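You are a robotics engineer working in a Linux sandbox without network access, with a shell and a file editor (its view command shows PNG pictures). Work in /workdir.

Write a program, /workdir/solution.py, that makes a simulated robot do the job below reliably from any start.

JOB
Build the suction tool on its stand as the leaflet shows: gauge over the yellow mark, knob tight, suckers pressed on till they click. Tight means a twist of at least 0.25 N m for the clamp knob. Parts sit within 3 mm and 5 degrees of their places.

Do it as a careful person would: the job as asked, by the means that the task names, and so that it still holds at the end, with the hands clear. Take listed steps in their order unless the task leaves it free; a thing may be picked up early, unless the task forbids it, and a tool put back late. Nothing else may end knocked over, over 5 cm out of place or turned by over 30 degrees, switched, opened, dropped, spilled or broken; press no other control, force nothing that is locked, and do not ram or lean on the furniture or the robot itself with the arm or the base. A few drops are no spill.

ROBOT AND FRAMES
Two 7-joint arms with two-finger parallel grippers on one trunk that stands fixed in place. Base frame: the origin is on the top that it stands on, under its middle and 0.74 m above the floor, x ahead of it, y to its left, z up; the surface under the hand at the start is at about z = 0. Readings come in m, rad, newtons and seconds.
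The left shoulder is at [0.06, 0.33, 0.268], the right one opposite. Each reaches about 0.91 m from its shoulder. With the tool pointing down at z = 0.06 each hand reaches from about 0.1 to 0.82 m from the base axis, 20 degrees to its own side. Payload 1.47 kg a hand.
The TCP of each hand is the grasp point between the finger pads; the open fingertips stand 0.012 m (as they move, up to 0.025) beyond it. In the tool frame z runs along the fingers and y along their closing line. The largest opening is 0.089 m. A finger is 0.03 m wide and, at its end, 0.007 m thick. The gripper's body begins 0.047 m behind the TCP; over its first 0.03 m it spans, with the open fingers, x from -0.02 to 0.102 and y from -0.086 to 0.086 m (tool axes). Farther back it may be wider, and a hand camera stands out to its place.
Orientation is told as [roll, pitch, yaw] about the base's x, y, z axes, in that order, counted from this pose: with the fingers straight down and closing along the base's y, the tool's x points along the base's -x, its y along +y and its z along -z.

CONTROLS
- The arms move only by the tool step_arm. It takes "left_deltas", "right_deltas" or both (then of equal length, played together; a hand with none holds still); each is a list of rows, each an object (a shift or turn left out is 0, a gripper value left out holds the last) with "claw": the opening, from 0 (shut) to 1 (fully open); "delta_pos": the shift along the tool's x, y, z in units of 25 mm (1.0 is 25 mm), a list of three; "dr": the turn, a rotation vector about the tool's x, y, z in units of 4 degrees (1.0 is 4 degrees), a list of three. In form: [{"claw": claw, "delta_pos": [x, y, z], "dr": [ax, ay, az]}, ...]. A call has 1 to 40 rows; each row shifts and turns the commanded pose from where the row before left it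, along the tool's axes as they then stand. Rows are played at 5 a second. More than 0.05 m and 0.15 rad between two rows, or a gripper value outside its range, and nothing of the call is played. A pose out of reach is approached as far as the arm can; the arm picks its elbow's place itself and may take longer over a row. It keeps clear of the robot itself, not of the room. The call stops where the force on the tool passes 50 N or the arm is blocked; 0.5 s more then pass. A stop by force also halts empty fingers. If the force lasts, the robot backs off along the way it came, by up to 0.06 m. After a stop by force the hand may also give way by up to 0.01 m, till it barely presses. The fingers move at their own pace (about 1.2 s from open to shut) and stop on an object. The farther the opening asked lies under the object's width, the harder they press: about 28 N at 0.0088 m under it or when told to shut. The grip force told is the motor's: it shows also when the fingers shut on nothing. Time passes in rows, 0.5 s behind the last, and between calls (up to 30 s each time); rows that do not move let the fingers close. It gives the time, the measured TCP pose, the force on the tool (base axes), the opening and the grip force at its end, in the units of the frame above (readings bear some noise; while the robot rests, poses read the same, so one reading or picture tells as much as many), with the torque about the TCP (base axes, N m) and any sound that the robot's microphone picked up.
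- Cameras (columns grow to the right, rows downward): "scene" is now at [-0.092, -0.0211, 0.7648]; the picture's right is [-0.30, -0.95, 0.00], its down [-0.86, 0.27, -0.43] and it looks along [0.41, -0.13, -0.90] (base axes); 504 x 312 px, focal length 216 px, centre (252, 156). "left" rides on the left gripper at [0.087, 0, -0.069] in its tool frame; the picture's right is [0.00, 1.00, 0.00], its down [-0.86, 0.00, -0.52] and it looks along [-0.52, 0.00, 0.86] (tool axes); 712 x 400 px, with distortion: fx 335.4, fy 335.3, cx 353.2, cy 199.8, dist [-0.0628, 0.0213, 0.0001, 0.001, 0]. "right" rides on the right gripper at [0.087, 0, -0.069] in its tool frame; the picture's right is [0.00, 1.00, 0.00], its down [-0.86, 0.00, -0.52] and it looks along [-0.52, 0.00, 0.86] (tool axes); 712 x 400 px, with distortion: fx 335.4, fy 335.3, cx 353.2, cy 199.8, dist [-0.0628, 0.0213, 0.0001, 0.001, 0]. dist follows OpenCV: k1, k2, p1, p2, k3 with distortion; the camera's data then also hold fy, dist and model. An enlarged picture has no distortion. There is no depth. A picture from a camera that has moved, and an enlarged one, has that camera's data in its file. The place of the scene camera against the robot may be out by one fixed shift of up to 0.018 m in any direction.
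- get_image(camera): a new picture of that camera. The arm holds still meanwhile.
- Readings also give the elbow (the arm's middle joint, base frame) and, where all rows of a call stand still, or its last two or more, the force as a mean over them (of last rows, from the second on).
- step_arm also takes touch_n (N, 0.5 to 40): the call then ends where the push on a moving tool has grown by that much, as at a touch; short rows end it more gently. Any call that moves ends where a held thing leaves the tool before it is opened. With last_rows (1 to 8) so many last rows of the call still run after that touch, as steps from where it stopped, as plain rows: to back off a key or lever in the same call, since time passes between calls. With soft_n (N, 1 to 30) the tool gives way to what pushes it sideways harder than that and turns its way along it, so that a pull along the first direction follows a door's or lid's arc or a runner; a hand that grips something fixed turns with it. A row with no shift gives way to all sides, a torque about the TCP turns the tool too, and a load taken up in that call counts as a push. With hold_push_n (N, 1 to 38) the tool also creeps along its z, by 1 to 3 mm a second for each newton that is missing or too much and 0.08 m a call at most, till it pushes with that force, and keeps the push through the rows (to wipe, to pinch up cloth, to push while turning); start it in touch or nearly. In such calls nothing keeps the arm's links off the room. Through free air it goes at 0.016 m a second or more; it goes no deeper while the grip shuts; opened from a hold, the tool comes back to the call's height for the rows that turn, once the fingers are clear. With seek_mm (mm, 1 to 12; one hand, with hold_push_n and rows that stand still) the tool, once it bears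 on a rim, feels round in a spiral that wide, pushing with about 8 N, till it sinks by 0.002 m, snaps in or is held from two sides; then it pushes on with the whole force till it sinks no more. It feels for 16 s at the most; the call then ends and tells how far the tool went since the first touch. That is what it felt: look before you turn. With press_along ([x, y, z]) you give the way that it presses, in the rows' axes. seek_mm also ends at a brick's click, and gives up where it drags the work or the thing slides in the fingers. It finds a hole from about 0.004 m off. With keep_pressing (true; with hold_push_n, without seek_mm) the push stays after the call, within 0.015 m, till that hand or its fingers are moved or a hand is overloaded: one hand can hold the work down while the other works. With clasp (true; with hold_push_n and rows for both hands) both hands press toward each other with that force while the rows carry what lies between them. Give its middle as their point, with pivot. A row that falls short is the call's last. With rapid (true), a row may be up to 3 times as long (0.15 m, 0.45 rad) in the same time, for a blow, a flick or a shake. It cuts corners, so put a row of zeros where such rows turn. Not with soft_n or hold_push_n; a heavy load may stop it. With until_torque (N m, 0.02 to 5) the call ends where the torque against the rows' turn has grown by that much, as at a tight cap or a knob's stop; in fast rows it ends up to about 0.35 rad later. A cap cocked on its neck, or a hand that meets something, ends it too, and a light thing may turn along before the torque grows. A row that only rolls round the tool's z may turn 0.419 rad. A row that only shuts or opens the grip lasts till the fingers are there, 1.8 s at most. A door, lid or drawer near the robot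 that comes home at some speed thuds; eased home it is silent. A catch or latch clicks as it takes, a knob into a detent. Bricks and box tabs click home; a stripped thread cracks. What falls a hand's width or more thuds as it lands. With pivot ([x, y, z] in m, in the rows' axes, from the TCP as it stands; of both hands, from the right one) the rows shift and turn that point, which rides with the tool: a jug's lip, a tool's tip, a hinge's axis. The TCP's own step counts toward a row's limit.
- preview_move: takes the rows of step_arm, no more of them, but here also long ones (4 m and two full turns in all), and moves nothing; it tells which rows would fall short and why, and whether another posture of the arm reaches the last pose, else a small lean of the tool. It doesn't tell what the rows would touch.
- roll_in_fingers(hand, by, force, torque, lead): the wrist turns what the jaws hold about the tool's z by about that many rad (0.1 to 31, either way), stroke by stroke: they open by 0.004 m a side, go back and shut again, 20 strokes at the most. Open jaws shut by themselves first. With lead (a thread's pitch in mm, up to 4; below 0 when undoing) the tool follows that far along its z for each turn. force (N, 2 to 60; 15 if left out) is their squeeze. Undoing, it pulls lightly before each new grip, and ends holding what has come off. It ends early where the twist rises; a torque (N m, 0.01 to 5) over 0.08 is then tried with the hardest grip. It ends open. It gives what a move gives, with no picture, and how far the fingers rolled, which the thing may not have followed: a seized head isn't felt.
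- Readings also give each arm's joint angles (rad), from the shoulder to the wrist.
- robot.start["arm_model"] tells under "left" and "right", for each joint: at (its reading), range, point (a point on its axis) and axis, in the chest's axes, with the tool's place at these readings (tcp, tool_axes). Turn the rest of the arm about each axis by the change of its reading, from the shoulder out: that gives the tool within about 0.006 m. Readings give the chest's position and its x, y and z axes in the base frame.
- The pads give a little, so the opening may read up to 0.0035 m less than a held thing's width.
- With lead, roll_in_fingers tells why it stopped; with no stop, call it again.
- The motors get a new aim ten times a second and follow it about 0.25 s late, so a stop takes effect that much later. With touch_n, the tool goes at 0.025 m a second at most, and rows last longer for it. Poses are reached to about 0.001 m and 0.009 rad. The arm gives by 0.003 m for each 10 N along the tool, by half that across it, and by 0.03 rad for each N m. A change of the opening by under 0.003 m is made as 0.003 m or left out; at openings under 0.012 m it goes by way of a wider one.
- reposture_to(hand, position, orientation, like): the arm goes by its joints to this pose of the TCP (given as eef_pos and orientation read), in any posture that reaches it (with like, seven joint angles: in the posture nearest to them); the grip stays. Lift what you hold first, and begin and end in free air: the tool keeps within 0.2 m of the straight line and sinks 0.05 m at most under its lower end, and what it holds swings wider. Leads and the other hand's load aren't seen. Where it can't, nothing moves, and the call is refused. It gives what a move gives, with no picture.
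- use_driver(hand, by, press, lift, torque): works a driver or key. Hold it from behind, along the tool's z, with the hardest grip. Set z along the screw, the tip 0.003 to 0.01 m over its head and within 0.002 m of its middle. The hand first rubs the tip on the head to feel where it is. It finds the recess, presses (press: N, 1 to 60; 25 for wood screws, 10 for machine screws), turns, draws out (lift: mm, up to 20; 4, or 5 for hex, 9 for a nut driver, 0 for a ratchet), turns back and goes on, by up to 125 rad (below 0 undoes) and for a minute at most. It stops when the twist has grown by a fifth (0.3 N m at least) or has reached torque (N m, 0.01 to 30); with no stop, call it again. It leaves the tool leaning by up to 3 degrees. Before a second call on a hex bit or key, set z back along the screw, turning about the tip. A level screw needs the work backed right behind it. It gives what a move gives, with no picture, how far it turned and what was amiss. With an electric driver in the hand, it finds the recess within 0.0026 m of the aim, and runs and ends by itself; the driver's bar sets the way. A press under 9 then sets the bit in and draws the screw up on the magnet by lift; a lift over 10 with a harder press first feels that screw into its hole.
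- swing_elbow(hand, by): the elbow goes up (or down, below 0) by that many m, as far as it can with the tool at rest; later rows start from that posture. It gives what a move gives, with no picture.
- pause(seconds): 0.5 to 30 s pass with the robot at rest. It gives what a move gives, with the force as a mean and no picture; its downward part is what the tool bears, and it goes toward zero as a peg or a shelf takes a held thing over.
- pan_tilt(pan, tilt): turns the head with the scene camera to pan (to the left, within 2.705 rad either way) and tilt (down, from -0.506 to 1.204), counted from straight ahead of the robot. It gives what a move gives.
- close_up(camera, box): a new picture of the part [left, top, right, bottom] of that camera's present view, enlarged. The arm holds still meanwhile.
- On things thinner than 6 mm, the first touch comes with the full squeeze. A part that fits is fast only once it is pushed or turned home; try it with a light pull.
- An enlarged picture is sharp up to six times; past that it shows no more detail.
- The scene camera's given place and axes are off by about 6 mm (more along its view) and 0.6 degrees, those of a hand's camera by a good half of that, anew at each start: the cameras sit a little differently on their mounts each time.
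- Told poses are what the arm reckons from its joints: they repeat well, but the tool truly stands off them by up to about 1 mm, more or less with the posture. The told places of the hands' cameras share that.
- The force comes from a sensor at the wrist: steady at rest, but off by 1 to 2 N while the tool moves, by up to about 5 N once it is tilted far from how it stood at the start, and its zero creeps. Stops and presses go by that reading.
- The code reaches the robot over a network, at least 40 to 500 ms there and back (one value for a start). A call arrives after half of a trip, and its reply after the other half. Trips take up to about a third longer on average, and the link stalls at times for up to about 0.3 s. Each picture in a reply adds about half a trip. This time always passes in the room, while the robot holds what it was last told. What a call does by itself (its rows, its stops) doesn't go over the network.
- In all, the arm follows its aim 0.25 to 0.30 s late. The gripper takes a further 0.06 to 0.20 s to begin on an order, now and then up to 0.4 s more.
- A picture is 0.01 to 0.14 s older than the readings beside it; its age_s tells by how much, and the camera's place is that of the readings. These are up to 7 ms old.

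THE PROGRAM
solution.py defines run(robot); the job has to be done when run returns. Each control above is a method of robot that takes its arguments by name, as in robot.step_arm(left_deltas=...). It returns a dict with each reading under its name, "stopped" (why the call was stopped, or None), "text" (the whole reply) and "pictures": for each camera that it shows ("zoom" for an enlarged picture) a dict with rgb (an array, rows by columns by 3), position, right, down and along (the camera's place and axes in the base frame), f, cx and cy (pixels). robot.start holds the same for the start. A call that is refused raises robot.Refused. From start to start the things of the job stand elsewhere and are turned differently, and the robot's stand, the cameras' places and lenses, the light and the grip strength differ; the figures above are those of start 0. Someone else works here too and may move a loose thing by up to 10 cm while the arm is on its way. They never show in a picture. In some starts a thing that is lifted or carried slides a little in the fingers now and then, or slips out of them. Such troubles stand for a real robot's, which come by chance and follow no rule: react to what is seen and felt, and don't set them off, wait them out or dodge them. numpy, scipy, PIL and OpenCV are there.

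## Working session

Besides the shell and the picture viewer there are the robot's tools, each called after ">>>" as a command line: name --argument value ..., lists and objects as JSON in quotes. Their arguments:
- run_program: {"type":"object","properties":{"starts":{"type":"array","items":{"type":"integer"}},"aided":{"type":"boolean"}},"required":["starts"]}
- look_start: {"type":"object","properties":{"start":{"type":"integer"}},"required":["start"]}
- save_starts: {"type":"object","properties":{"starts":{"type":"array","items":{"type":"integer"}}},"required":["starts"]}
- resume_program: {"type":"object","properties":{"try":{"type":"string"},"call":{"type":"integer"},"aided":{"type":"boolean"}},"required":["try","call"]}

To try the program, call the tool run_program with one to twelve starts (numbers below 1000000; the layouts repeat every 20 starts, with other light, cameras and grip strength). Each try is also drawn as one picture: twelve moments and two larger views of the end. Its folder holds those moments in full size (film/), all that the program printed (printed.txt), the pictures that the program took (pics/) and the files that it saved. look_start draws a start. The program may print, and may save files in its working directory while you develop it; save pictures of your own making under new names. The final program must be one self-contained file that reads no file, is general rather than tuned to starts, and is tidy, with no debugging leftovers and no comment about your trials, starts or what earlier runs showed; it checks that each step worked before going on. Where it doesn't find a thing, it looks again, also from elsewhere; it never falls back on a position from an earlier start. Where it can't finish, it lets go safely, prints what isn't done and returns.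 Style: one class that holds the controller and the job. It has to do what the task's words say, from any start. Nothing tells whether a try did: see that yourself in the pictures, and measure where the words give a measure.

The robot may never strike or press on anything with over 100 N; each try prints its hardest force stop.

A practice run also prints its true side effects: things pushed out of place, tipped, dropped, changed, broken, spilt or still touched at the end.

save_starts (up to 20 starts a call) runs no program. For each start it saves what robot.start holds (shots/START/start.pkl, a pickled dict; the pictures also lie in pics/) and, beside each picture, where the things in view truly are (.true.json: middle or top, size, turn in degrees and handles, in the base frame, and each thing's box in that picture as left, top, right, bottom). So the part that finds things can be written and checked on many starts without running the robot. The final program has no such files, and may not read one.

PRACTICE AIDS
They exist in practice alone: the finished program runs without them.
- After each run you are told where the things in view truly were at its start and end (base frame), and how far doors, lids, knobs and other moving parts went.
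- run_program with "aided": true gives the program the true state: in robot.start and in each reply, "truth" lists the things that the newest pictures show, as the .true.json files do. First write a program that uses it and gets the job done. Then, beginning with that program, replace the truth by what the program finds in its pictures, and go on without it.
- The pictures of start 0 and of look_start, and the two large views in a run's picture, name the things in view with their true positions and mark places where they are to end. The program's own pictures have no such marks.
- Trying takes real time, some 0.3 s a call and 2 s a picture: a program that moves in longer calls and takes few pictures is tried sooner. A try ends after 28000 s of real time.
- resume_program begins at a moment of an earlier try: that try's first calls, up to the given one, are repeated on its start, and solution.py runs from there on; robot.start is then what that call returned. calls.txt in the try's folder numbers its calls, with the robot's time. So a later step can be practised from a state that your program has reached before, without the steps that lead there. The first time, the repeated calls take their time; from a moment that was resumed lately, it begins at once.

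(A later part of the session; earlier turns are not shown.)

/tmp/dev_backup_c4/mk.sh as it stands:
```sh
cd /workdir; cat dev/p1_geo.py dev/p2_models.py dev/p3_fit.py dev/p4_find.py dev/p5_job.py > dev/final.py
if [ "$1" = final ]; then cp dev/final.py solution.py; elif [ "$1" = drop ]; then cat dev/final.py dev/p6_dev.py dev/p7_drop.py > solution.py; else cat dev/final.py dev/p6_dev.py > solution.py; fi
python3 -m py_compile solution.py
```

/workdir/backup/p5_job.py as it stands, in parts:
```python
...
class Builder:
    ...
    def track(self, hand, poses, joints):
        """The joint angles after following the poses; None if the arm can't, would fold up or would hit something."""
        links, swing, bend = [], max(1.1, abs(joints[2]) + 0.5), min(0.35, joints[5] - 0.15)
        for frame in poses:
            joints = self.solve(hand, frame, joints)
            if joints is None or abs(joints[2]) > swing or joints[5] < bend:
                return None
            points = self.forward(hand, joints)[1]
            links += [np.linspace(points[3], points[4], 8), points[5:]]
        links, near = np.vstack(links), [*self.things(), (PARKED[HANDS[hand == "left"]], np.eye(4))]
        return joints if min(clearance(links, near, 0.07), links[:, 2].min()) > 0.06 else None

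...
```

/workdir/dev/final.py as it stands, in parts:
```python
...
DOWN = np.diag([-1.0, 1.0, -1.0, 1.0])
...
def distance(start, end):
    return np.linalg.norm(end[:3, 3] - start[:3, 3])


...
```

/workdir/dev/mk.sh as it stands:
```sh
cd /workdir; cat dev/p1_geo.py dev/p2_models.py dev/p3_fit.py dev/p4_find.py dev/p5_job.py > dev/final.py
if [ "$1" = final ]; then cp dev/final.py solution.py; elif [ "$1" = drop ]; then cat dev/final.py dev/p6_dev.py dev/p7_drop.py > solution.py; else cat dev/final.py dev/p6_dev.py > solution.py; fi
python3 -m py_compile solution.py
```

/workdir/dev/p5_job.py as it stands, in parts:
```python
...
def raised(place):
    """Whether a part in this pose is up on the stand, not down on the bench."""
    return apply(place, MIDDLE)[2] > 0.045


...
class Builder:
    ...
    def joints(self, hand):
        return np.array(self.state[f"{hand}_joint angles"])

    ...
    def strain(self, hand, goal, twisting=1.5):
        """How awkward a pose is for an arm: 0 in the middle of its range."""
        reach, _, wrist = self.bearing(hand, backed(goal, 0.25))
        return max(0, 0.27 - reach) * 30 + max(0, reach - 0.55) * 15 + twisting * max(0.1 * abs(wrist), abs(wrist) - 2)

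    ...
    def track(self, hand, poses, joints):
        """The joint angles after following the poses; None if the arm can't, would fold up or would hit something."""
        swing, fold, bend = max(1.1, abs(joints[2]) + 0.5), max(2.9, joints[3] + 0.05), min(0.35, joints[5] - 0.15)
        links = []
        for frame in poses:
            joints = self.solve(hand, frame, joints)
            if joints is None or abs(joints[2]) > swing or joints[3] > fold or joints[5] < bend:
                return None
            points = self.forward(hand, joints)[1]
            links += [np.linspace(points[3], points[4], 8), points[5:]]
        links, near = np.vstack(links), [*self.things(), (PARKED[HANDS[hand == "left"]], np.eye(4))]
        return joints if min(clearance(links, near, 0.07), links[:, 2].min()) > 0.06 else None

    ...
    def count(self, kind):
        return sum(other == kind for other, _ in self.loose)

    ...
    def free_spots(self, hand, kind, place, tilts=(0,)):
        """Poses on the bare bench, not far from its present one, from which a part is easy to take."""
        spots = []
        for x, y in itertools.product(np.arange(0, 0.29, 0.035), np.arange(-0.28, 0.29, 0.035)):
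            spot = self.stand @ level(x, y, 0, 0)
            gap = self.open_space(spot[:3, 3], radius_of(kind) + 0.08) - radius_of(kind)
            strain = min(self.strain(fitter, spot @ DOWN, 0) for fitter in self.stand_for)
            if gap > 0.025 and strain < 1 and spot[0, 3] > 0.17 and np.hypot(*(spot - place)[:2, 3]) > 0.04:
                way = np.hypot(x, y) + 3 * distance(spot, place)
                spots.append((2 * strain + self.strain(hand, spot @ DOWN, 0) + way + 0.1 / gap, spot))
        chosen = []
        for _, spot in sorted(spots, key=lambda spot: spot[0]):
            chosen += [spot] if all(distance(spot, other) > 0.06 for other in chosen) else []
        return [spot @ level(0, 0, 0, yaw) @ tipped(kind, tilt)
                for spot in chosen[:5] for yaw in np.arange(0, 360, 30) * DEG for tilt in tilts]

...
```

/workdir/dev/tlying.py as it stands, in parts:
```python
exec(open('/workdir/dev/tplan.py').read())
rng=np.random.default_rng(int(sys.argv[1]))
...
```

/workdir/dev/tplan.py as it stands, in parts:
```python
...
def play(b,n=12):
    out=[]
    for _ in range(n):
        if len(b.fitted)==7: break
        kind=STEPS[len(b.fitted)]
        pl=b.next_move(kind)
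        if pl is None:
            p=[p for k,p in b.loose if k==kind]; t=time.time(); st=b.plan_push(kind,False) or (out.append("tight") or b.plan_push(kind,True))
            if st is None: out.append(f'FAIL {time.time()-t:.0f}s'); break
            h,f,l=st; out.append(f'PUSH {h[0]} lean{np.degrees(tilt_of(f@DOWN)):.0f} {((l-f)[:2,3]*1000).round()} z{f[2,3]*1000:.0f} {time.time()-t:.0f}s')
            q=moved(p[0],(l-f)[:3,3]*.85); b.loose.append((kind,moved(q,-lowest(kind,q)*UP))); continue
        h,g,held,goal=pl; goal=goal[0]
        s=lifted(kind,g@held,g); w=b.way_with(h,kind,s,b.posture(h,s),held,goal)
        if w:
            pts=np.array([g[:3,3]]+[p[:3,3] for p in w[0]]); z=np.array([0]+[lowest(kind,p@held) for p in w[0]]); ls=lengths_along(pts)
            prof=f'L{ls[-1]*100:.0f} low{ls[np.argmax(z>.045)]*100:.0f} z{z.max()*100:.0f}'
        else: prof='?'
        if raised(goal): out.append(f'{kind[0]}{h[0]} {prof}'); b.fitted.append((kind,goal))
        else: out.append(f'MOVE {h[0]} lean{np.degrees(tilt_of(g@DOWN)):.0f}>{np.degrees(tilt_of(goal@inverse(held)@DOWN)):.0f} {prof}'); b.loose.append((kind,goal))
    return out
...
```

```bash
cd /workdir && cat > dev/ed.py <<'EOF'
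def sub(f, old, new, count=1):
    s=open(f).read()
    assert s.count(old)==count, (f, old, s.count(old))
    open(f,'w').write(s.replace(old,new))
F1,F2,F3,F4,F5,F6=(f'/workdir/dev/{n}.py' for n in ('p1_geo','p2_models','p3_fit','p4_find','p5_job','p6_dev'))
EOF
python3 - <<'EOF'
exec(open('/workdir/dev/ed.py').read())
sub(F5,''' or joints[3] > fold''','')
sub(F5,'''        swing, fold, bend = max(1.1, abs(joints[2]) + 0.5), max(2.9, joints[3] + 0.05), min(0.35, joints[5] - 0.15)
        links = []
''','''        links, swing, bend = [], max(1.1, abs(joints[2]) + 0.5), min(0.35, joints[5] - 0.15)
''')
sub(F5,'''                way = np.hypot(x, y) + 3 * distance(spot, place)
                spots.append((2 * strain + self.strain(hand, spot @ DOWN, 0) + way + 0.1 / gap, spot))
''','''                way = np.hypot(x, y) + 3 * distance(spot, place)
                visits = sum(distance(spot, at) < 0.06 for _, at in self.tried)
                spots.append((2 * strain + self.strain(hand, spot @ DOWN, 0) + way + 0.1 / gap + visits, spot))
''')
sub('/workdir/dev/tplan.py',"h,g,held,goal=pl; goal=goal[0]","h,g,held,goal=pl; goal=goal[0]; b.tried=[] if raised(goal) else b.tried+[(h,g)]")
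EOF
sh dev/mk.sh; python3 dev/tplan.py 18 6 0 17 8 11; grep -n "^#\|pan_tilt" runs/028_start12/calls.txt | head; sed -n 143,152p runs/028_start12/calls.txt
```

```text
18 MOVE r lean28>28 L15 low0 z3|br L38 low20 z12|fr L51 low30 z12|kr L26 low5 z12|sr L33 low18 z12|sr L35 low20 z12|sr L58 low22 z14|sr L38 low17 z12 7
6 MOVE l lean42>42 L20 low0 z2|bl L48 low31 z12|fl L56 low29 z12|kl L24 low5 z12|sl L27 low15 z11|sl L44 low30 z12|sl L31 low5 z14|MOVE l lean42>42 L18 low0 z2|sl L41 low5 z11 26
0 bl L31 low13 z12|fr L50 low29 z12|kl L37 low20 z12|sl L30 low14 z12|sr L19 low5 z12|MOVE r lean28>28 L14 low0 z3|sl L29 low14 z11|MOVE r lean28>28 L18 low0 z3|sr L62 low28 z14 19
17 br L26 low5 z12|fl L41 low19 z12|MOVE r lean28>28 L15 low0 z3|kr L32 low8 z12|sr L30 low17 z11|sr L34 low19 z12|sr L47 low32 z12|sr L61 low25 z12 8
8 br L43 low29 z11|fl L46 low5 z12|kr L37 low16 z12|sr L34 low23 z11|sl L34 low22 z11|sr L20 low5 z12|MOVE r lean28>28 L18 low0 z3|sr L32 low16 z11 10
11 MOVE l lean55>55 ?|bl L40 low22 z12|fr L34 low12 z12|kr L26 low5 z12|sr L32 low17 z12|sr L21 low5 z12|sr L59 low25 z14|sr L46 low5 z14 11
7:7 14.0 s pan_tilt
44:44 105.6 s pan_tilt
93:93 218.9 s pan_tilt
123:123 288.1 s pan_tilt
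153:153 360.7 s pan_tilt
168:168 436.0 s pan_tilt
173:173 443.8 s pan_tilt
178:178 449.3 s pan_tilt
143 330.1 s step_arm
144 331.8 s step_arm
145 332.0 s close_up
146 333.7 s step_arm
147 335.6 s step_arm
148 337.3 s step_arm
149 337.5 s close_up
150 355.7 s step_arm
151 358.3 s reposture_to
152 359.6 s step_arm
```

>>> run_program --starts '[40,41,42,43,44,45,46,47,48,49,50,51]' --aided true

```text
start 40: the program ran to its end; ended at 972 s after 370 calls; force stops 0; side effects: none; picture: runs/030_start40/film.png
truly, at the start (base frame, m): ejector block middle [0.226, -0.112, 0.012], turned 176.0 degrees; suction frame middle [0.227, 0.183, 0.012], turned 71.0 degrees; clamp knob middle [0.221, -0.012, 0.011], turned -170.0 degrees; bellows sucker middle [0.129, -0.191, 0.015], turned 158.0 degrees; bellows sucker middle [0.354, -0.205, 0.015], turned -139.0 degrees; bellows sucker middle [0.197, -0.349, 0.015], turned -138.0 degrees; bellows sucker middle [0.24, -0.228, 0.015], turned 93.0 degrees; leaflet middle [0.56, -0.112, 0.133], turned -86.0 degrees
truly, at the end (base frame, m): ejector block middle [0.344, -0.1, 0.062], turned -90.0 degrees; suction frame middle [0.34, -0.1, 0.086], turned 90.0 degrees; clamp knob middle [0.34, -0.1, 0.095], turned -92.0 degrees; bellows sucker middle [0.306, -0.041, 0.103], turned -127.0 degrees; bellows sucker middle [0.374, -0.159, 0.103], turned -34.0 degrees; bellows sucker middle [0.374, -0.041, 0.103], turned -77.0 degrees; bellows sucker middle [0.306, -0.159, 0.103], turned 108.0 degrees
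The suction tool is built.

start 41: the program ran to its end; ended at 1106 s after 483 calls; force stops 0; side effects: none; picture: runs/030_start41/film.png
truly, at the start (base frame, m): ejector block middle [0.217, -0.048, 0.012], turned -73.0 degrees; suction frame middle [0.12, 0.143, 0.012], turned -48.0 degrees; clamp knob middle [0.434, -0.191, 0.011], turned -152.0 degrees; bellows sucker middle [0.24, -0.132, 0.015], turned -44.0 degrees; bellows sucker middle [0.488, -0.137, 0.015], turned -150.0 degrees; bellows sucker middle [0.21, -0.183, 0.015], turned 172.0 degrees; bellows sucker middle [0.514, -0.247, 0.015], turned 10.0 degrees; leaflet middle [0.5, 0.064, 0.133], turned -40.0 degrees
truly, at the end (base frame, m): ejector block middle [0.349, -0.075, 0.062], turned -45.0 degrees; suction frame middle [0.347, -0.078, 0.086], turned -45.0 degrees; clamp knob middle [0.347, -0.078, 0.095], turned -137.0 degrees; bellows sucker middle [0.281, -0.06, 0.103], turned -29.0 degrees; bellows sucker middle [0.413, -0.095, 0.103], turned -118.0 degrees; bellows sucker middle [0.329, -0.012, 0.103], turned 143.0 degrees; bellows sucker middle [0.365, -0.143, 0.103], turned 25.0 degrees
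Setback: the knob is not where it was seen.
Setback: the right arm fell short: out of reach.
Setback: the sucker doesn't sit properly in the fingers.
Setback: the sucker is not where it was seen.
Setback: the sucker is not where it was seen.
The suction tool is built.

start 42: the program ran to its end; ended at 929 s after 348 calls; force stops 0; side effects: none; picture: runs/030_start42/film.png
truly, at the start (base frame, m): ejector block middle [0.121, -0.082, 0.012], turned -91.0 degrees; suction frame middle [0.182, 0.061, 0.012], turned -59.0 degrees; clamp knob middle [0.317, -0.393, 0.011], turned -180.0 degrees; bellows sucker middle [0.409, -0.226, 0.015], turned 159.0 degrees; bellows sucker middle [0.317, -0.025, 0.015], turned 78.0 degrees; bellows sucker middle [0.268, -0.076, 0.015], turned -81.0 degrees; bellows sucker middle [0.268, -0.213, 0.015], turned -97.0 degrees; leaflet middle [0.506, 0.011, 0.133], turned -45.0 degrees
truly, at the end (base frame, m): ejector block middle [0.349, -0.146, 0.062], turned -45.0 degrees; suction frame middle [0.347, -0.148, 0.086], turned -45.0 degrees; clamp knob middle [0.347, -0.148, 0.095], turned -155.0 degrees; bellows sucker middle [0.413, -0.166, 0.103], turned -171.0 degrees; bellows sucker middle [0.33, -0.083, 0.103], turned 33.0 degrees; bellows sucker middle [0.364, -0.214, 0.103], turned -108.0 degrees; bellows sucker middle [0.281, -0.13, 0.103], turned -83.0 degrees
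The suction tool is built.

start 43: the program ran to its end; ended at 933 s after 403 calls; force stops 0; side effects: none; picture: runs/030_start43/film.png
truly, at the start (base frame, m): ejector block middle [0.182, -0.262, 0.012], turned -82.0 degrees; suction frame middle [0.158, 0.004, 0.012], turned -60.0 degrees; clamp knob middle [0.321, -0.024, 0.011], turned -64.0 degrees; bellows sucker middle [0.444, -0.19, 0.015], turned -44.0 degrees; bellows sucker middle [0.515, -0.188, 0.015], turned 109.0 degrees; bellows sucker middle [0.517, -0.276, 0.015], turned -62.0 degrees; bellows sucker middle [0.726, -0.302, 0.015], turned 2.0 degrees; leaflet middle [0.506, 0.011, 0.133], turned -45.0 degrees
truly, at the end (base frame, m): ejector block middle [0.35, -0.146, 0.062], turned -45.0 degrees; suction frame middle [0.347, -0.149, 0.086], turned -45.0 degrees; clamp knob middle [0.347, -0.148, 0.095], turned -95.0 degrees; bellows sucker middle [0.281, -0.131, 0.103], turned -13.0 degrees; bellows sucker middle [0.329, -0.083, 0.103], turned -176.0 degrees; bellows sucker middle [0.412, -0.166, 0.103], turned -38.0 degrees; bellows sucker middle [0.364, -0.215, 0.103], turned 33.0 degrees
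Setback: the block is not where it was seen.
Setback: the part is not between the fingers.
The suction tool is built.

start 44: the program ran to its end; ended at 876 s after 349 calls; force stops 0; side effects: none; picture: runs/030_start44/film.png
truly, at the start (base frame, m): ejector block middle [0.18, 0.001, 0.012], turned -79.0 degrees; suction frame middle [0.272, 0.079, 0.012], turned -40.0 degrees; clamp knob middle [0.395, -0.178, 0.011], turned -176.0 degrees; bellows sucker middle [0.584, -0.278, 0.015], turned 127.0 degrees; bellows sucker middle [0.468, -0.216, 0.015], turned -47.0 degrees; bellows sucker middle [0.616, -0.176, 0.015], turned 43.0 degrees; bellows sucker middle [0.243, -0.187, 0.015], turned -22.0 degrees; leaflet middle [0.506, 0.082, 0.133], turned -45.0 degrees
truly, at the end (base frame, m): ejector block middle [0.349, -0.075, 0.062], turned -45.0 degrees; suction frame middle [0.347, -0.078, 0.086], turned -45.0 degrees; clamp knob middle [0.346, -0.078, 0.095], turned -128.0 degrees; bellows sucker middle [0.413, -0.095, 0.103], turned 158.0 degrees; bellows sucker middle [0.365, -0.143, 0.103], turned -32.0 degrees; bellows sucker middle [0.329, -0.012, 0.103], turned 149.0 degrees; bellows sucker middle [0.281, -0.06, 0.103], turned -5.0 degrees
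Setback: the frame is not where it was seen.
The suction tool is built.

start 45: the program ran to its end; ended at 1125 s after 470 calls; force stops 0; side effects: none; picture: runs/030_start45/film.png
truly, at the start (base frame, m): ejector block middle [0.128, -0.068, 0.012], turned 35.0 degrees; suction frame middle [0.263, 0.028, 0.012], turned -31.0 degrees; clamp knob middle [0.388, -0.202, 0.011], turned -4.0 degrees; bellows sucker middle [0.448, -0.062, 0.015], turned 149.0 degrees; bellows sucker middle [0.463, -0.284, 0.015], turned -101.0 degrees; bellows sucker middle [0.397, -0.009, 0.015], turned -120.0 degrees; bellows sucker middle [0.27, -0.28, 0.015], turned 124.0 degrees; leaflet middle [0.541, 0.047, 0.133], turned -45.0 degrees
truly, at the end (base frame, m): ejector block middle [0.385, -0.11, 0.062], turned -45.0 degrees; suction frame middle [0.382, -0.113, 0.086], turned -45.0 degrees; clamp knob middle [0.382, -0.113, 0.095], turned 6.0 degrees; bellows sucker middle [0.447, -0.131, 0.103], turned 102.0 degrees; bellows sucker middle [0.399, -0.179, 0.103], turned -86.0 degrees; bellows sucker middle [0.364, -0.047, 0.103], turned 41.0 degrees; bellows sucker middle [0.316, -0.095, 0.103], turned 139.0 degrees
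Setback: the knob is not where it was seen.
Setback: the part is not between the fingers.
The suction tool is built.

start 46: the program ran to its end; ended at 1881 s after 798 calls; force stops 1, the hardest at 69 N; side effects: none; picture: runs/030_start46/film.png
truly, at the start (base frame, m): ejector block middle [0.217, 0.309, 0.012], turned 162.0 degrees; suction frame middle [0.46, 0.502, 0.012], turned 168.0 degrees; clamp knob middle [0.419, 0.128, 0.011], turned -81.0 degrees; bellows sucker middle [0.19, 0.22, 0.015], turned 129.0 degrees; bellows sucker middle [0.403, 0.359, 0.015], turned -83.0 degrees; bellows sucker middle [0.423, 0.276, 0.015], turned 110.0 degrees; bellows sucker middle [0.238, -0.097, 0.015], turned 174.0 degrees; leaflet middle [0.566, 0.2, 0.133], turned -90.0 degrees
truly, at the end (base frame, m): ejector block middle [0.344, 0.2, 0.062], turned -90.0 degrees; suction frame middle [0.34, 0.2, 0.086], turned 90.0 degrees; clamp knob middle [0.34, 0.2, 0.095], turned -80.0 degrees; bellows sucker middle [0.374, 0.141, 0.103], turned 69.0 degrees; bellows sucker middle [0.374, 0.259, 0.103], turned -84.0 degrees; bellows sucker middle [0.423, 0.276, 0.015], turned 110.0 degrees; bellows sucker middle [0.306, 0.141, 0.103], turned 175.0 degrees
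Setback: the block is not where it was seen.
Setback: the sucker is not where it was seen.
Setback: the left arm fell short: stopped in row 7 (left hand): the force on the tool passed its limit at 69 N (the readings are from after the stop); the commanded pose is now the measured one.
Setback: the sucker is not where it was seen.
Setback: the sucker lies too close to something for this grip.
Setback: the sucker is not where it was seen.
Setback: the sucker is not where it was seen.
Setback: the sucker is not where it was seen.
Setback: the right arm fell short: out of reach.
Setback: the sucker is not where it was seen.
Setback: the sucker moved away from the fingers.
Setback: the sucker is not where it was seen.
Setback: the sucker is not where it was seen.
Setback: the sucker lies too close to something for this grip.
Setback: the sucker is not where it was seen.
Setback: the sucker is not where it was seen.
Setback: the sucker is not where it was seen.
Setback: the sucker lies too close to something for this grip.
Setback: the sucker is not where it was seen.
Setback: the sucker moved away from the fingers.
Setback: the sucker is not where it was seen.
Setback: the sucker is not where it was seen.
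Setback: the sucker is not where it was seen.
Setback: the sucker is not where it was seen.
Setback: the sucker is not where it was seen.
Giving up: the sucker could not be fitted. Not fitted: sucker.

start 47: the program ran to its end; ended at 909 s after 336 calls; force stops 0; side effects: none; picture: runs/030_start47/film.png
truly, at the start (base frame, m): ejector block middle [0.228, -0.025, 0.012], turned 109.0 degrees; suction frame middle [0.508, 0.062, 0.012], turned -156.0 degrees; clamp knob middle [0.376, -0.107, 0.011], turned 23.0 degrees; bellows sucker middle [0.245, -0.194, 0.015], turned -42.0 degrees; bellows sucker middle [0.32, -0.184, 0.015], turned -50.0 degrees; bellows sucker middle [0.428, -0.384, 0.015], turned 55.0 degrees; bellows sucker middle [0.334, -0.465, 0.015], turned 107.0 degrees; leaflet middle [0.616, -0.25, 0.133], turned -90.0 degrees
truly, at the end (base frame, m): ejector block middle [0.394, -0.25, 0.062], turned -90.0 degrees; suction frame middle [0.39, -0.25, 0.086], turned -90.0 degrees; clamp knob middle [0.39, -0.25, 0.095], turned -93.0 degrees; bellows sucker middle [0.356, -0.191, 0.103], turned 48.0 degrees; bellows sucker middle [0.424, -0.191, 0.103], turned -82.0 degrees; bellows sucker middle [0.424, -0.309, 0.103], turned 130.0 degrees; bellows sucker middle [0.356, -0.309, 0.103], turned 137.0 degrees
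The suction tool is built.

start 48: the program ran to its end; ended at 1328 s after 516 calls; force stops 0; side effects: none; picture: runs/030_start48/film.png
truly, at the start (base frame, m): ejector block middle [0.165, -0.025, 0.012], turned -96.0 degrees; suction frame middle [0.482, 0.16, 0.012], turned -170.0 degrees; clamp knob middle [0.308, -0.288, 0.011], turned 40.0 degrees; bellows sucker middle [0.4, -0.049, 0.015], turned 122.0 degrees; bellows sucker middle [0.471, -0.257, 0.015], turned -55.0 degrees; bellows sucker middle [0.241, -0.197, 0.015], turned -33.0 degrees; bellows sucker middle [0.324, -0.386, 0.015], turned 93.0 degrees; leaflet middle [0.616, -0.15, 0.133], turned -90.0 degrees
truly, at the end (base frame, m): ejector block middle [0.394, -0.15, 0.062], turned -90.0 degrees; suction frame middle [0.39, -0.15, 0.086], turned 90.0 degrees; clamp knob middle [0.39, -0.15, 0.095], turned 116.0 degrees; bellows sucker middle [0.424, -0.091, 0.103], turned 95.0 degrees; bellows sucker middle [0.424, -0.209, 0.103], turned -117.0 degrees; bellows sucker middle [0.356, -0.091, 0.103], turned -18.0 degrees; bellows sucker middle [0.356, -0.209, 0.103], turned 122.0 degrees
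Setback: the part is not between the fingers.
Setback: the part is not between the fingers.
The suction tool is built.

start 49: the program ran to its end; ended at 970 s after 359 calls; force stops 0; side effects: none; picture: runs/030_start49/film.png
truly, at the start (base frame, m): ejector block middle [0.237, -0.125, 0.012], turned 37.0 degrees; suction frame middle [0.118, 0.076, 0.012], turned 125.0 degrees; clamp knob middle [0.261, -0.266, 0.011], turned -7.0 degrees; bellows sucker middle [0.442, -0.182, 0.015], turned 109.0 degrees; bellows sucker middle [0.597, -0.318, 0.015], turned -64.0 degrees; bellows sucker middle [0.425, -0.376, 0.015], turned -83.0 degrees; bellows sucker middle [0.361, -0.268, 0.015], turned -81.0 degrees; leaflet middle [0.512, 0.067, 0.133], turned -42.0 degrees
truly, at the end (base frame, m): ejector block middle [0.384, -0.11, 0.062], turned -45.0 degrees; suction frame middle [0.382, -0.113, 0.086], turned 135.0 degrees; clamp knob middle [0.382, -0.113, 0.095], turned -4.0 degrees; bellows sucker middle [0.316, -0.095, 0.103], turned 152.0 degrees; bellows sucker middle [0.365, -0.047, 0.103], turned -18.0 degrees; bellows sucker middle [0.448, -0.131, 0.103], turned -38.0 degrees; bellows sucker middle [0.399, -0.179, 0.103], turned -83.0 degrees
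Setback: the block is not where it was seen.
The suction tool is built.

start 50: the program ran to its end; ended at 896 s after 356 calls; force stops 0; side effects: none; picture: runs/030_start50/film.png
truly, at the start (base frame, m): ejector block middle [0.272, -0.148, 0.012], turned -25.0 degrees; suction frame middle [0.198, 0.014, 0.012], turned 42.0 degrees; clamp knob middle [0.368, -0.251, 0.011], turned 30.0 degrees; bellows sucker middle [0.529, -0.231, 0.015], turned -140.0 degrees; bellows sucker middle [0.403, -0.197, 0.015], turned -75.0 degrees; bellows sucker middle [0.638, -0.255, 0.015], turned 178.0 degrees; bellows sucker middle [0.612, -0.329, 0.015], turned 146.0 degrees; leaflet middle [0.51, 0.053, 0.133], turned -41.0 degrees
truly, at the end (base frame, m): ejector block middle [0.385, -0.11, 0.062], turned -45.0 degrees; suction frame middle [0.382, -0.113, 0.086], turned -44.0 degrees; clamp knob middle [0.382, -0.113, 0.095], turned 159.0 degrees; bellows sucker middle [0.448, -0.129, 0.103], turned -124.0 degrees; bellows sucker middle [0.316, -0.096, 0.103], turned -45.0 degrees; bellows sucker middle [0.363, -0.047, 0.103], turned -134.0 degrees; bellows sucker middle [0.401, -0.178, 0.103], turned 129.0 degrees
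The suction tool is built.

start 51: the program ran to its end; ended at 963 s after 376 calls; force stops 0; side effects: none; picture: runs/030_start51/film.png
truly, at the start (base frame, m): ejector block middle [0.211, -0.298, 0.012], turned 169.0 degrees; suction frame middle [0.284, -0.078, 0.012], turned 116.0 degrees; clamp knob middle [0.359, -0.305, 0.011], turned -107.0 degrees; bellows sucker middle [0.451, -0.305, 0.015], turned -44.0 degrees; bellows sucker middle [0.604, -0.302, 0.015], turned 121.0 degrees; bellows sucker middle [0.657, -0.411, 0.015], turned -167.0 degrees; bellows sucker middle [0.608, -0.21, 0.015], turned 147.0 degrees; leaflet middle [0.472, 0.019, 0.133], turned -43.0 degrees
truly, at the end (base frame, m): ejector block middle [0.385, -0.181, 0.062], turned -45.0 degrees; suction frame middle [0.382, -0.184, 0.086], turned 135.0 degrees; clamp knob middle [0.382, -0.184, 0.095], turned -84.0 degrees; bellows sucker middle [0.4, -0.25, 0.103], turned 16.0 degrees; bellows sucker middle [0.448, -0.202, 0.103], turned 136.0 degrees; bellows sucker middle [0.364, -0.118, 0.103], turned -108.0 degrees; bellows sucker middle [0.316, -0.166, 0.103], turned 176.0 degrees
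Setback: the block is not where it was seen.
The suction tool is built.
```

```bash
cd /workdir; python3 dev/st.py 030_start46 030_start41; grep -nE "note_parts|^!! work|next_move|heard|preview.*short|passed its" runs/030_start46/log.txt | cut -c1-230 | head -70
```

```text
030_start41 
  r-bl | t105 S74 t74 
  r-fr | t100 
  r-kn !!the knob is not where it was seen 
  r-kn DOWN 
  r-kn | t128 S122 t122 R18 R15 R3! 
  l-su 0216/12.9 | t131 S124 t124 <snap> P142 
  r-su 0216/12.9 | t131 S125 t125 P143 P143 <snap> P141~ !!the right arm fell short: out of reach 
  r-su 0216/13.8 | t130 S124 t124 <snap> P141 
  l-su 0216/12.7 DOWN !!the sucker doesn't sit properly in the fingers 
  r-su !!the sucker is not where it was seen 
  r-su !!the sucker is not where it was seen 
  r-su 0292/27.1 P141 P141 P141 P142 
  l-su 0221/12.4 | t130 S124 t124 P143 <snap> P142
030_start46 
  l-bl DOWN 
  l-bl !!the block is not where it was seen 
  l-bl | t76 
  l-fr | t100 
  l-kn | t121 R19 R15 R2! 
  l-su 0218/13.2 | t132 S124 t124 P143 <snap> P142 
  r-su 0218/15.3 | t130 S123 t124 P142 <snap> P141 
  l-su !!the sucker is not where it was seen 
  l-su !!the left arm fell short: stopped in row 7 (left h 
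  r-su !!the sucker is not where it was seen 
  l-su !!the sucker lies too close to something for this g 
  l-su !!the sucker is not where it was seen 
  r-su !!the sucker is not where it was seen 
  r-su !!the sucker is not where it was seen 
  r-su 0218/13.9 DOWN 
  r-su 0218/13.4 | t130 S125 t125 P142 P142 P142~ !!the right arm fell short: out of reach 
  l-su 0288/27.5 | t130 S125 t124 P143 <snap stops s> P142 
  l-su !!the sucker is not where it was seen 
  l-su !!the sucker moved away from the fingers 
  r-su !!the sucker is not where it was seen 
  l-su !!the sucker is not where it was seen 
  l-su !!the sucker lies too close to something for this g 
  r-su !!the sucker is not where it was seen 
  l-su !!the sucker is not where it was seen 
  r-su !!the sucker is not where it was seen 
  l-su !!the sucker lies too close to something for this g 
  r-su !!the sucker is not where it was seen 
  l-su !!the sucker moved away from the fingers 
  l-su !!the sucker is not where it was seen 
  r-su !!the sucker is not where it was seen 
  l-su !!the sucker is not where it was seen 
  r-su !!the sucker is not where it was seen 
  l-su !!the sucker is not where it was seen
44:<< note_parts  pic48 None kn(416,128,0) su(423,275,0) su(404,358,0) su(235,-92,0) fr(462,500,0) bl(221,313,0) su(192,221,0) cpu 9.0
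46:<< next_move (left,[223.6 321.3 27.6 180.0 41.5 71.1],[11.6 0.0 26.6 180.0 41.5 0.0],([305.1 409.9 0.0 0.0 0.0 90.0]))  cpu 0.6
78:<< note_parts  pic72 None kn(416,129,0) su(404,358,0) su(423,275,0) su(235,-92,0) bl(307,409,0) fr(462,500,0) su(192,221,0) cpu 10.4
80:<< next_move (left,[307.2 408.5 25.6 180.0 0.0 89.6],[0.0 0.0 25.6 180.0 0.0 -0.0],([340.0 199.9 50.0 0.0 0.0 180.0]))  cpu 0.3
92:!! work_on the block is not where it was seen
99:<< note_parts  pic83 left bl(275,357,0) su(404,359,0) su(424,275,0) kn(419,128,0) su(189,219,0) su(235,-92,0) fr(462,500,0) cpu 8.5
104:<< next_move (left,[275.2 356.7 25.6 180.0 0.0 87.4],[0.0 0.0 25.6 180.0 0.0 -0.0],([340.0 199.9 50.0 0.0 0.0 180.0]))  cpu 0.3
150:<< note_parts  pic120 None kn(416,128,0) su(404,358,0) su(423,275,0) su(235,-92,0) fr(462,500,0) su(192,221,0) cpu 4.9
152:<< next_move (left,[462.1 499.7 25.4 180.0 0.0 -12.9],[0.0 0.0 25.4 180.0 0.0 -90.0],([340.0 199.9 74.0 0.0 0.0 -0.0]))  cpu 1.3
196:<< note_parts  pic152 None kn(417,129,0) su(404,358,0) su(235,-92,0) su(192,221,0) su(422,276,0) cpu 4.3
198:<< next_move (left,[416.7 128.8 29.9 180.0 0.0 -36.6],[0.0 0.0 29.9 180.0 0.0 -90.0],([340.0 199.9 84.0 0.0 0.0 60.0]))  cpu 0.4
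253:<< note_parts  pic193 None su(404,358,0) su(235,-92,0) su(192,221,0) su(422,276,0) cpu 5.2
255:<< next_move (left,[404.4 357.6 34.7 180.0 0.0 60.0],[-0.0 0.0 34.7 180.0 0.0 180.0],([374.6 258.6 88.0 0.0 0.0 -120.3]))  cpu 1.0
300:   #224 step l t=586.9 n=24 {'touch_n': 33} [375.6 259.1 141.7 -0.2 0.2 -120.3] F=[-1.1, -0.4, 1.1] T=[-0.02, -0.02, -0.01] w=0.0/22.6 q3,7=-0.106,1.311 stopped in row 21 (left hand): the force on the tool changed by as much a
311:<< note_parts  pic235 None su(235,-92,0) su(192,221,0) su(422,276,0) cpu 3.9
313:<< next_move (right,[235.3 -92.3 34.7 180.0 0.0 59.9],[0.0 -0.0 34.7 180.0 0.0 180.0],([306.1 140.9 88.0 0.0 0.0 -120.3]))  cpu 0.9
364:   #272 step r t=663.3 n=23 {'touch_n': 33} [306.5 141.5 141.4 0.2 -0.2 -120.0] F=[0.0, -0.7, 1.2] T=[-0.01, 0.0, 0.0] w=0.0/21.5 q3,7=0.391,0.148 stopped in row 22 (right hand): the force on the tool changed by as much as was
375:<< note_parts  pic283 None su(192,221,0) su(422,276,0) cpu 5.3
377:<< next_move (left,[422.4 275.7 34.7 -180.0 0.0 -165.0],[-0.0 0.0 34.7 180.0 0.0 180.0],([374.1 140.6 88.0 0.0 0.0 149.7]))  cpu 3.2
386:!! work_on the sucker is not where it was seen
393:<< note_parts  pic292 left su(429,280,17) su(192,221,0) cpu 2.8
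398:<< next_move (left,[428.8 287.3 30.1 -169.7 -39.6 -127.6],[-15.1 0.0 27.1 -180.0 55.4 -180.0],([340.1 409.9 0.0 0.0 0.0 120.0]))  cpu 1.4
405:   #301 step l t=731.7 n=7  [454.9 325.6 75.6 -6.3 43.7 42.8] F=[-4.4, -1.8, 3.0] T=[0.27, -0.37, 0.21] w=0.0541/0.1 q3,7=-0.539,-2.988 stopped in row 7 (left hand): the force on the tool passed its limit at 69 N (the readings
406:!! pick the left arm fell short: stopped in row 7 (left hand): the force on the tool passed its limit at 69 N (the readings are from after the stop); the commanded pose is now the measured one
407:!! work_on the left arm fell short: stopped in row 7 (left hand): the force on the tool passed its limit at 69 N (the readings are from after the stop); the commanded pose is now the measured one
417:<< note_parts  pic312 None su(192,221,0) cpu 5.6
420:<< note_parts  pic315 left su(423,276,0) su(192,221,0) cpu 1.6
425:<< next_move (right,[422.8 276.1 34.7 -180.0 0.0 -165.1],[0.0 0.0 34.7 180.0 0.0 180.0],([374.1 140.6 88.0 0.0 0.0 -0.3]))  cpu 4.6
434:!! work_on the sucker is not where it was seen
441:<< note_parts  pic327 right su(429,279,17) su(192,221,0) cpu 2.8
446:<< next_move (left,[425.1 281.0 33.3 172.1 11.9 42.4],[8.4 -0.0 32.6 -180.0 -27.7 -180.0],([340.1 409.9 0.0 0.0 0.0 -120.0]))  cpu 1.5
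460:!! work_on the sucker lies too close to something for this grip
470:<< note_parts  pic350 None su(192,221,0) cpu 5.7
473:<< note_parts  pic353 left su(423,276,0) su(192,221,0) cpu 0.1
478:<< next_move (left,[422.9 276.1 34.7 -180.0 0.0 -165.0],[-0.0 0.0 34.7 -180.0 0.0 -180.0],([374.1 140.6 88.0 0.0 0.0 149.7]))  cpu 3.4
487:!! work_on the sucker is not where it was seen
494:<< note_parts  pic365 left su(429,280,17) su(192,221,0) cpu 2.7
499:<< next_move (right,[424.3 275.8 33.8 175.1 2.6 -164.2],[-4.3 0.0 34.1 -180.0 13.8 -180.0],([339.9 24.9 0.0 0.0 0.0 -30.0]))  cpu 4.2
507:!! work_on the sucker is not where it was seen
514:<< note_parts  pic377 right su(434,277,29) su(192,221,0) cpu 2.6
519:<< next_move (right,[425.1 275.6 36.1 177.6 0.8 -179.0],[-8.4 0.0 32.6 -180.0 27.7 -180.0],([339.9 24.9 0.0 0.0 0.0 -30.0]))  cpu 7.7
536:!! work_on the sucker is not where it was seen
543:<< note_parts  pic395 right su(431,276,18) su(192,221,0) cpu 2.2
548:<< next_move (right,[190.7 216.8 34.2 180.0 -13.8 74.9],[-4.3 0.0 34.1 -180.0 13.8 -180.0],([200.0 165.0 0.0 0.0 0.0 -120.0]))  cpu 15.3
582:<< note_parts  pic424 None su(201,167,0) su(431,276,18) cpu 4.0
584:<< next_move (right,[201.2 167.1 34.7 -180.0 0.0 -165.1],[0.0 -0.0 34.7 180.0 0.0 180.0],([374.1 140.6 88.0 0.0 0.0 -15.3]))  cpu 1.6
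643:!! work_on the right arm fell short: out of reach
650:<< note_parts  pic471 right su(374,141,1) su(422,277,0) cpu 1.3
655:<< next_move (left,[373.1 140.9 124.1 179.9 -1.2 -30.0],[0.0 0.0 34.7 -180.0 0.0 -180.0],([374.1 140.6 88.0 0.0 0.0 149.7]))  cpu 0.5
706:   #511 step l t=1204.7 n=24 {'touch_n': 33} [374.6 140.4 141.8 0.0 -0.3 149.5] F=[-1.3, -0.2, 1.0] T=[0.09, -0.11, 0.01] w=0.0/21.9 q3,7=0.065,-0.005 stopped in row 20 (left hand): the force on the tool changed by as much as 
717:<< note_parts  pic522 None su(422,277,0) cpu 2.5
719:<< next_move (left,[421.9 277.2 34.7 -180.0 0.0 -164.9],[0.0 0.0 34.7 -180.0 0.0 -180.0],([306.6 258.9 88.0 0.0 0.0 149.7]))  cpu 0.7
728:!! work_on the sucker is not where it was seen
735:<< note_parts  pic531 left su(430,278,17) cpu 2.4
740:<< next_move (left,[430.8 281.2 40.6 -175.5 -24.8 -152.4],[-15.7 0.6 38.2 -180.0 41.5 -180.0],([340.1 409.9 0.0 0.0 0.0 120.0]))  cpu 1.1
757:!! work_on the sucker moved away from the fingers
767:<< note_parts  pic557 None  cpu 2.6
770:<< note_parts  pic560 left su(423,276,0) cpu 0.1
775:<< next_move (right,[422.8 276.2 34.7 -180.0 0.0 -165.1],[-0.0 0.0 34.7 180.0 0.0 180.0],([306.6 258.9 88.0 0.0 0.0 -0.3]))  cpu 1.6
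784:!! work_on the sucker is not where it was seen
791:<< note_parts  pic572 right su(428,281,17) cpu 2.7
796:<< next_move (left,[423.8 276.0 34.2 174.4 1.9 -164.1],[-4.3 0.0 34.1 -180.0 13.8 -180.0],([340.1 409.9 0.0 0.0 0.0 90.0]))  cpu 1.3
804:!! work_on the sucker is not where it was seen
811:<< note_parts  pic584 left su(432,276,22) cpu 2.5
816:<< next_move (left,[430.1 278.2 35.0 -176.1 -19.3 -166.9],[-11.9 -0.0 30.1 -180.0 41.5 -180.0],([340.1 409.9 0.0 0.0 0.0 120.0]))  cpu 1.1
827:!! work_on the sucker lies too close to something for this grip
837:<< note_parts  pic605 None  cpu 3.5
840:<< note_parts  pic608 left su(423,276,0) cpu 0.1
845:<< next_move (right,[422.7 276.2 34.7 -180.0 0.0 -164.8],[0.0 0.0 34.7 180.0 0.0 180.0],([306.6 258.9 88.0 0.0 0.0 -30.3]))  cpu 1.7
854:!! work_on the sucker is not where it was seen
```

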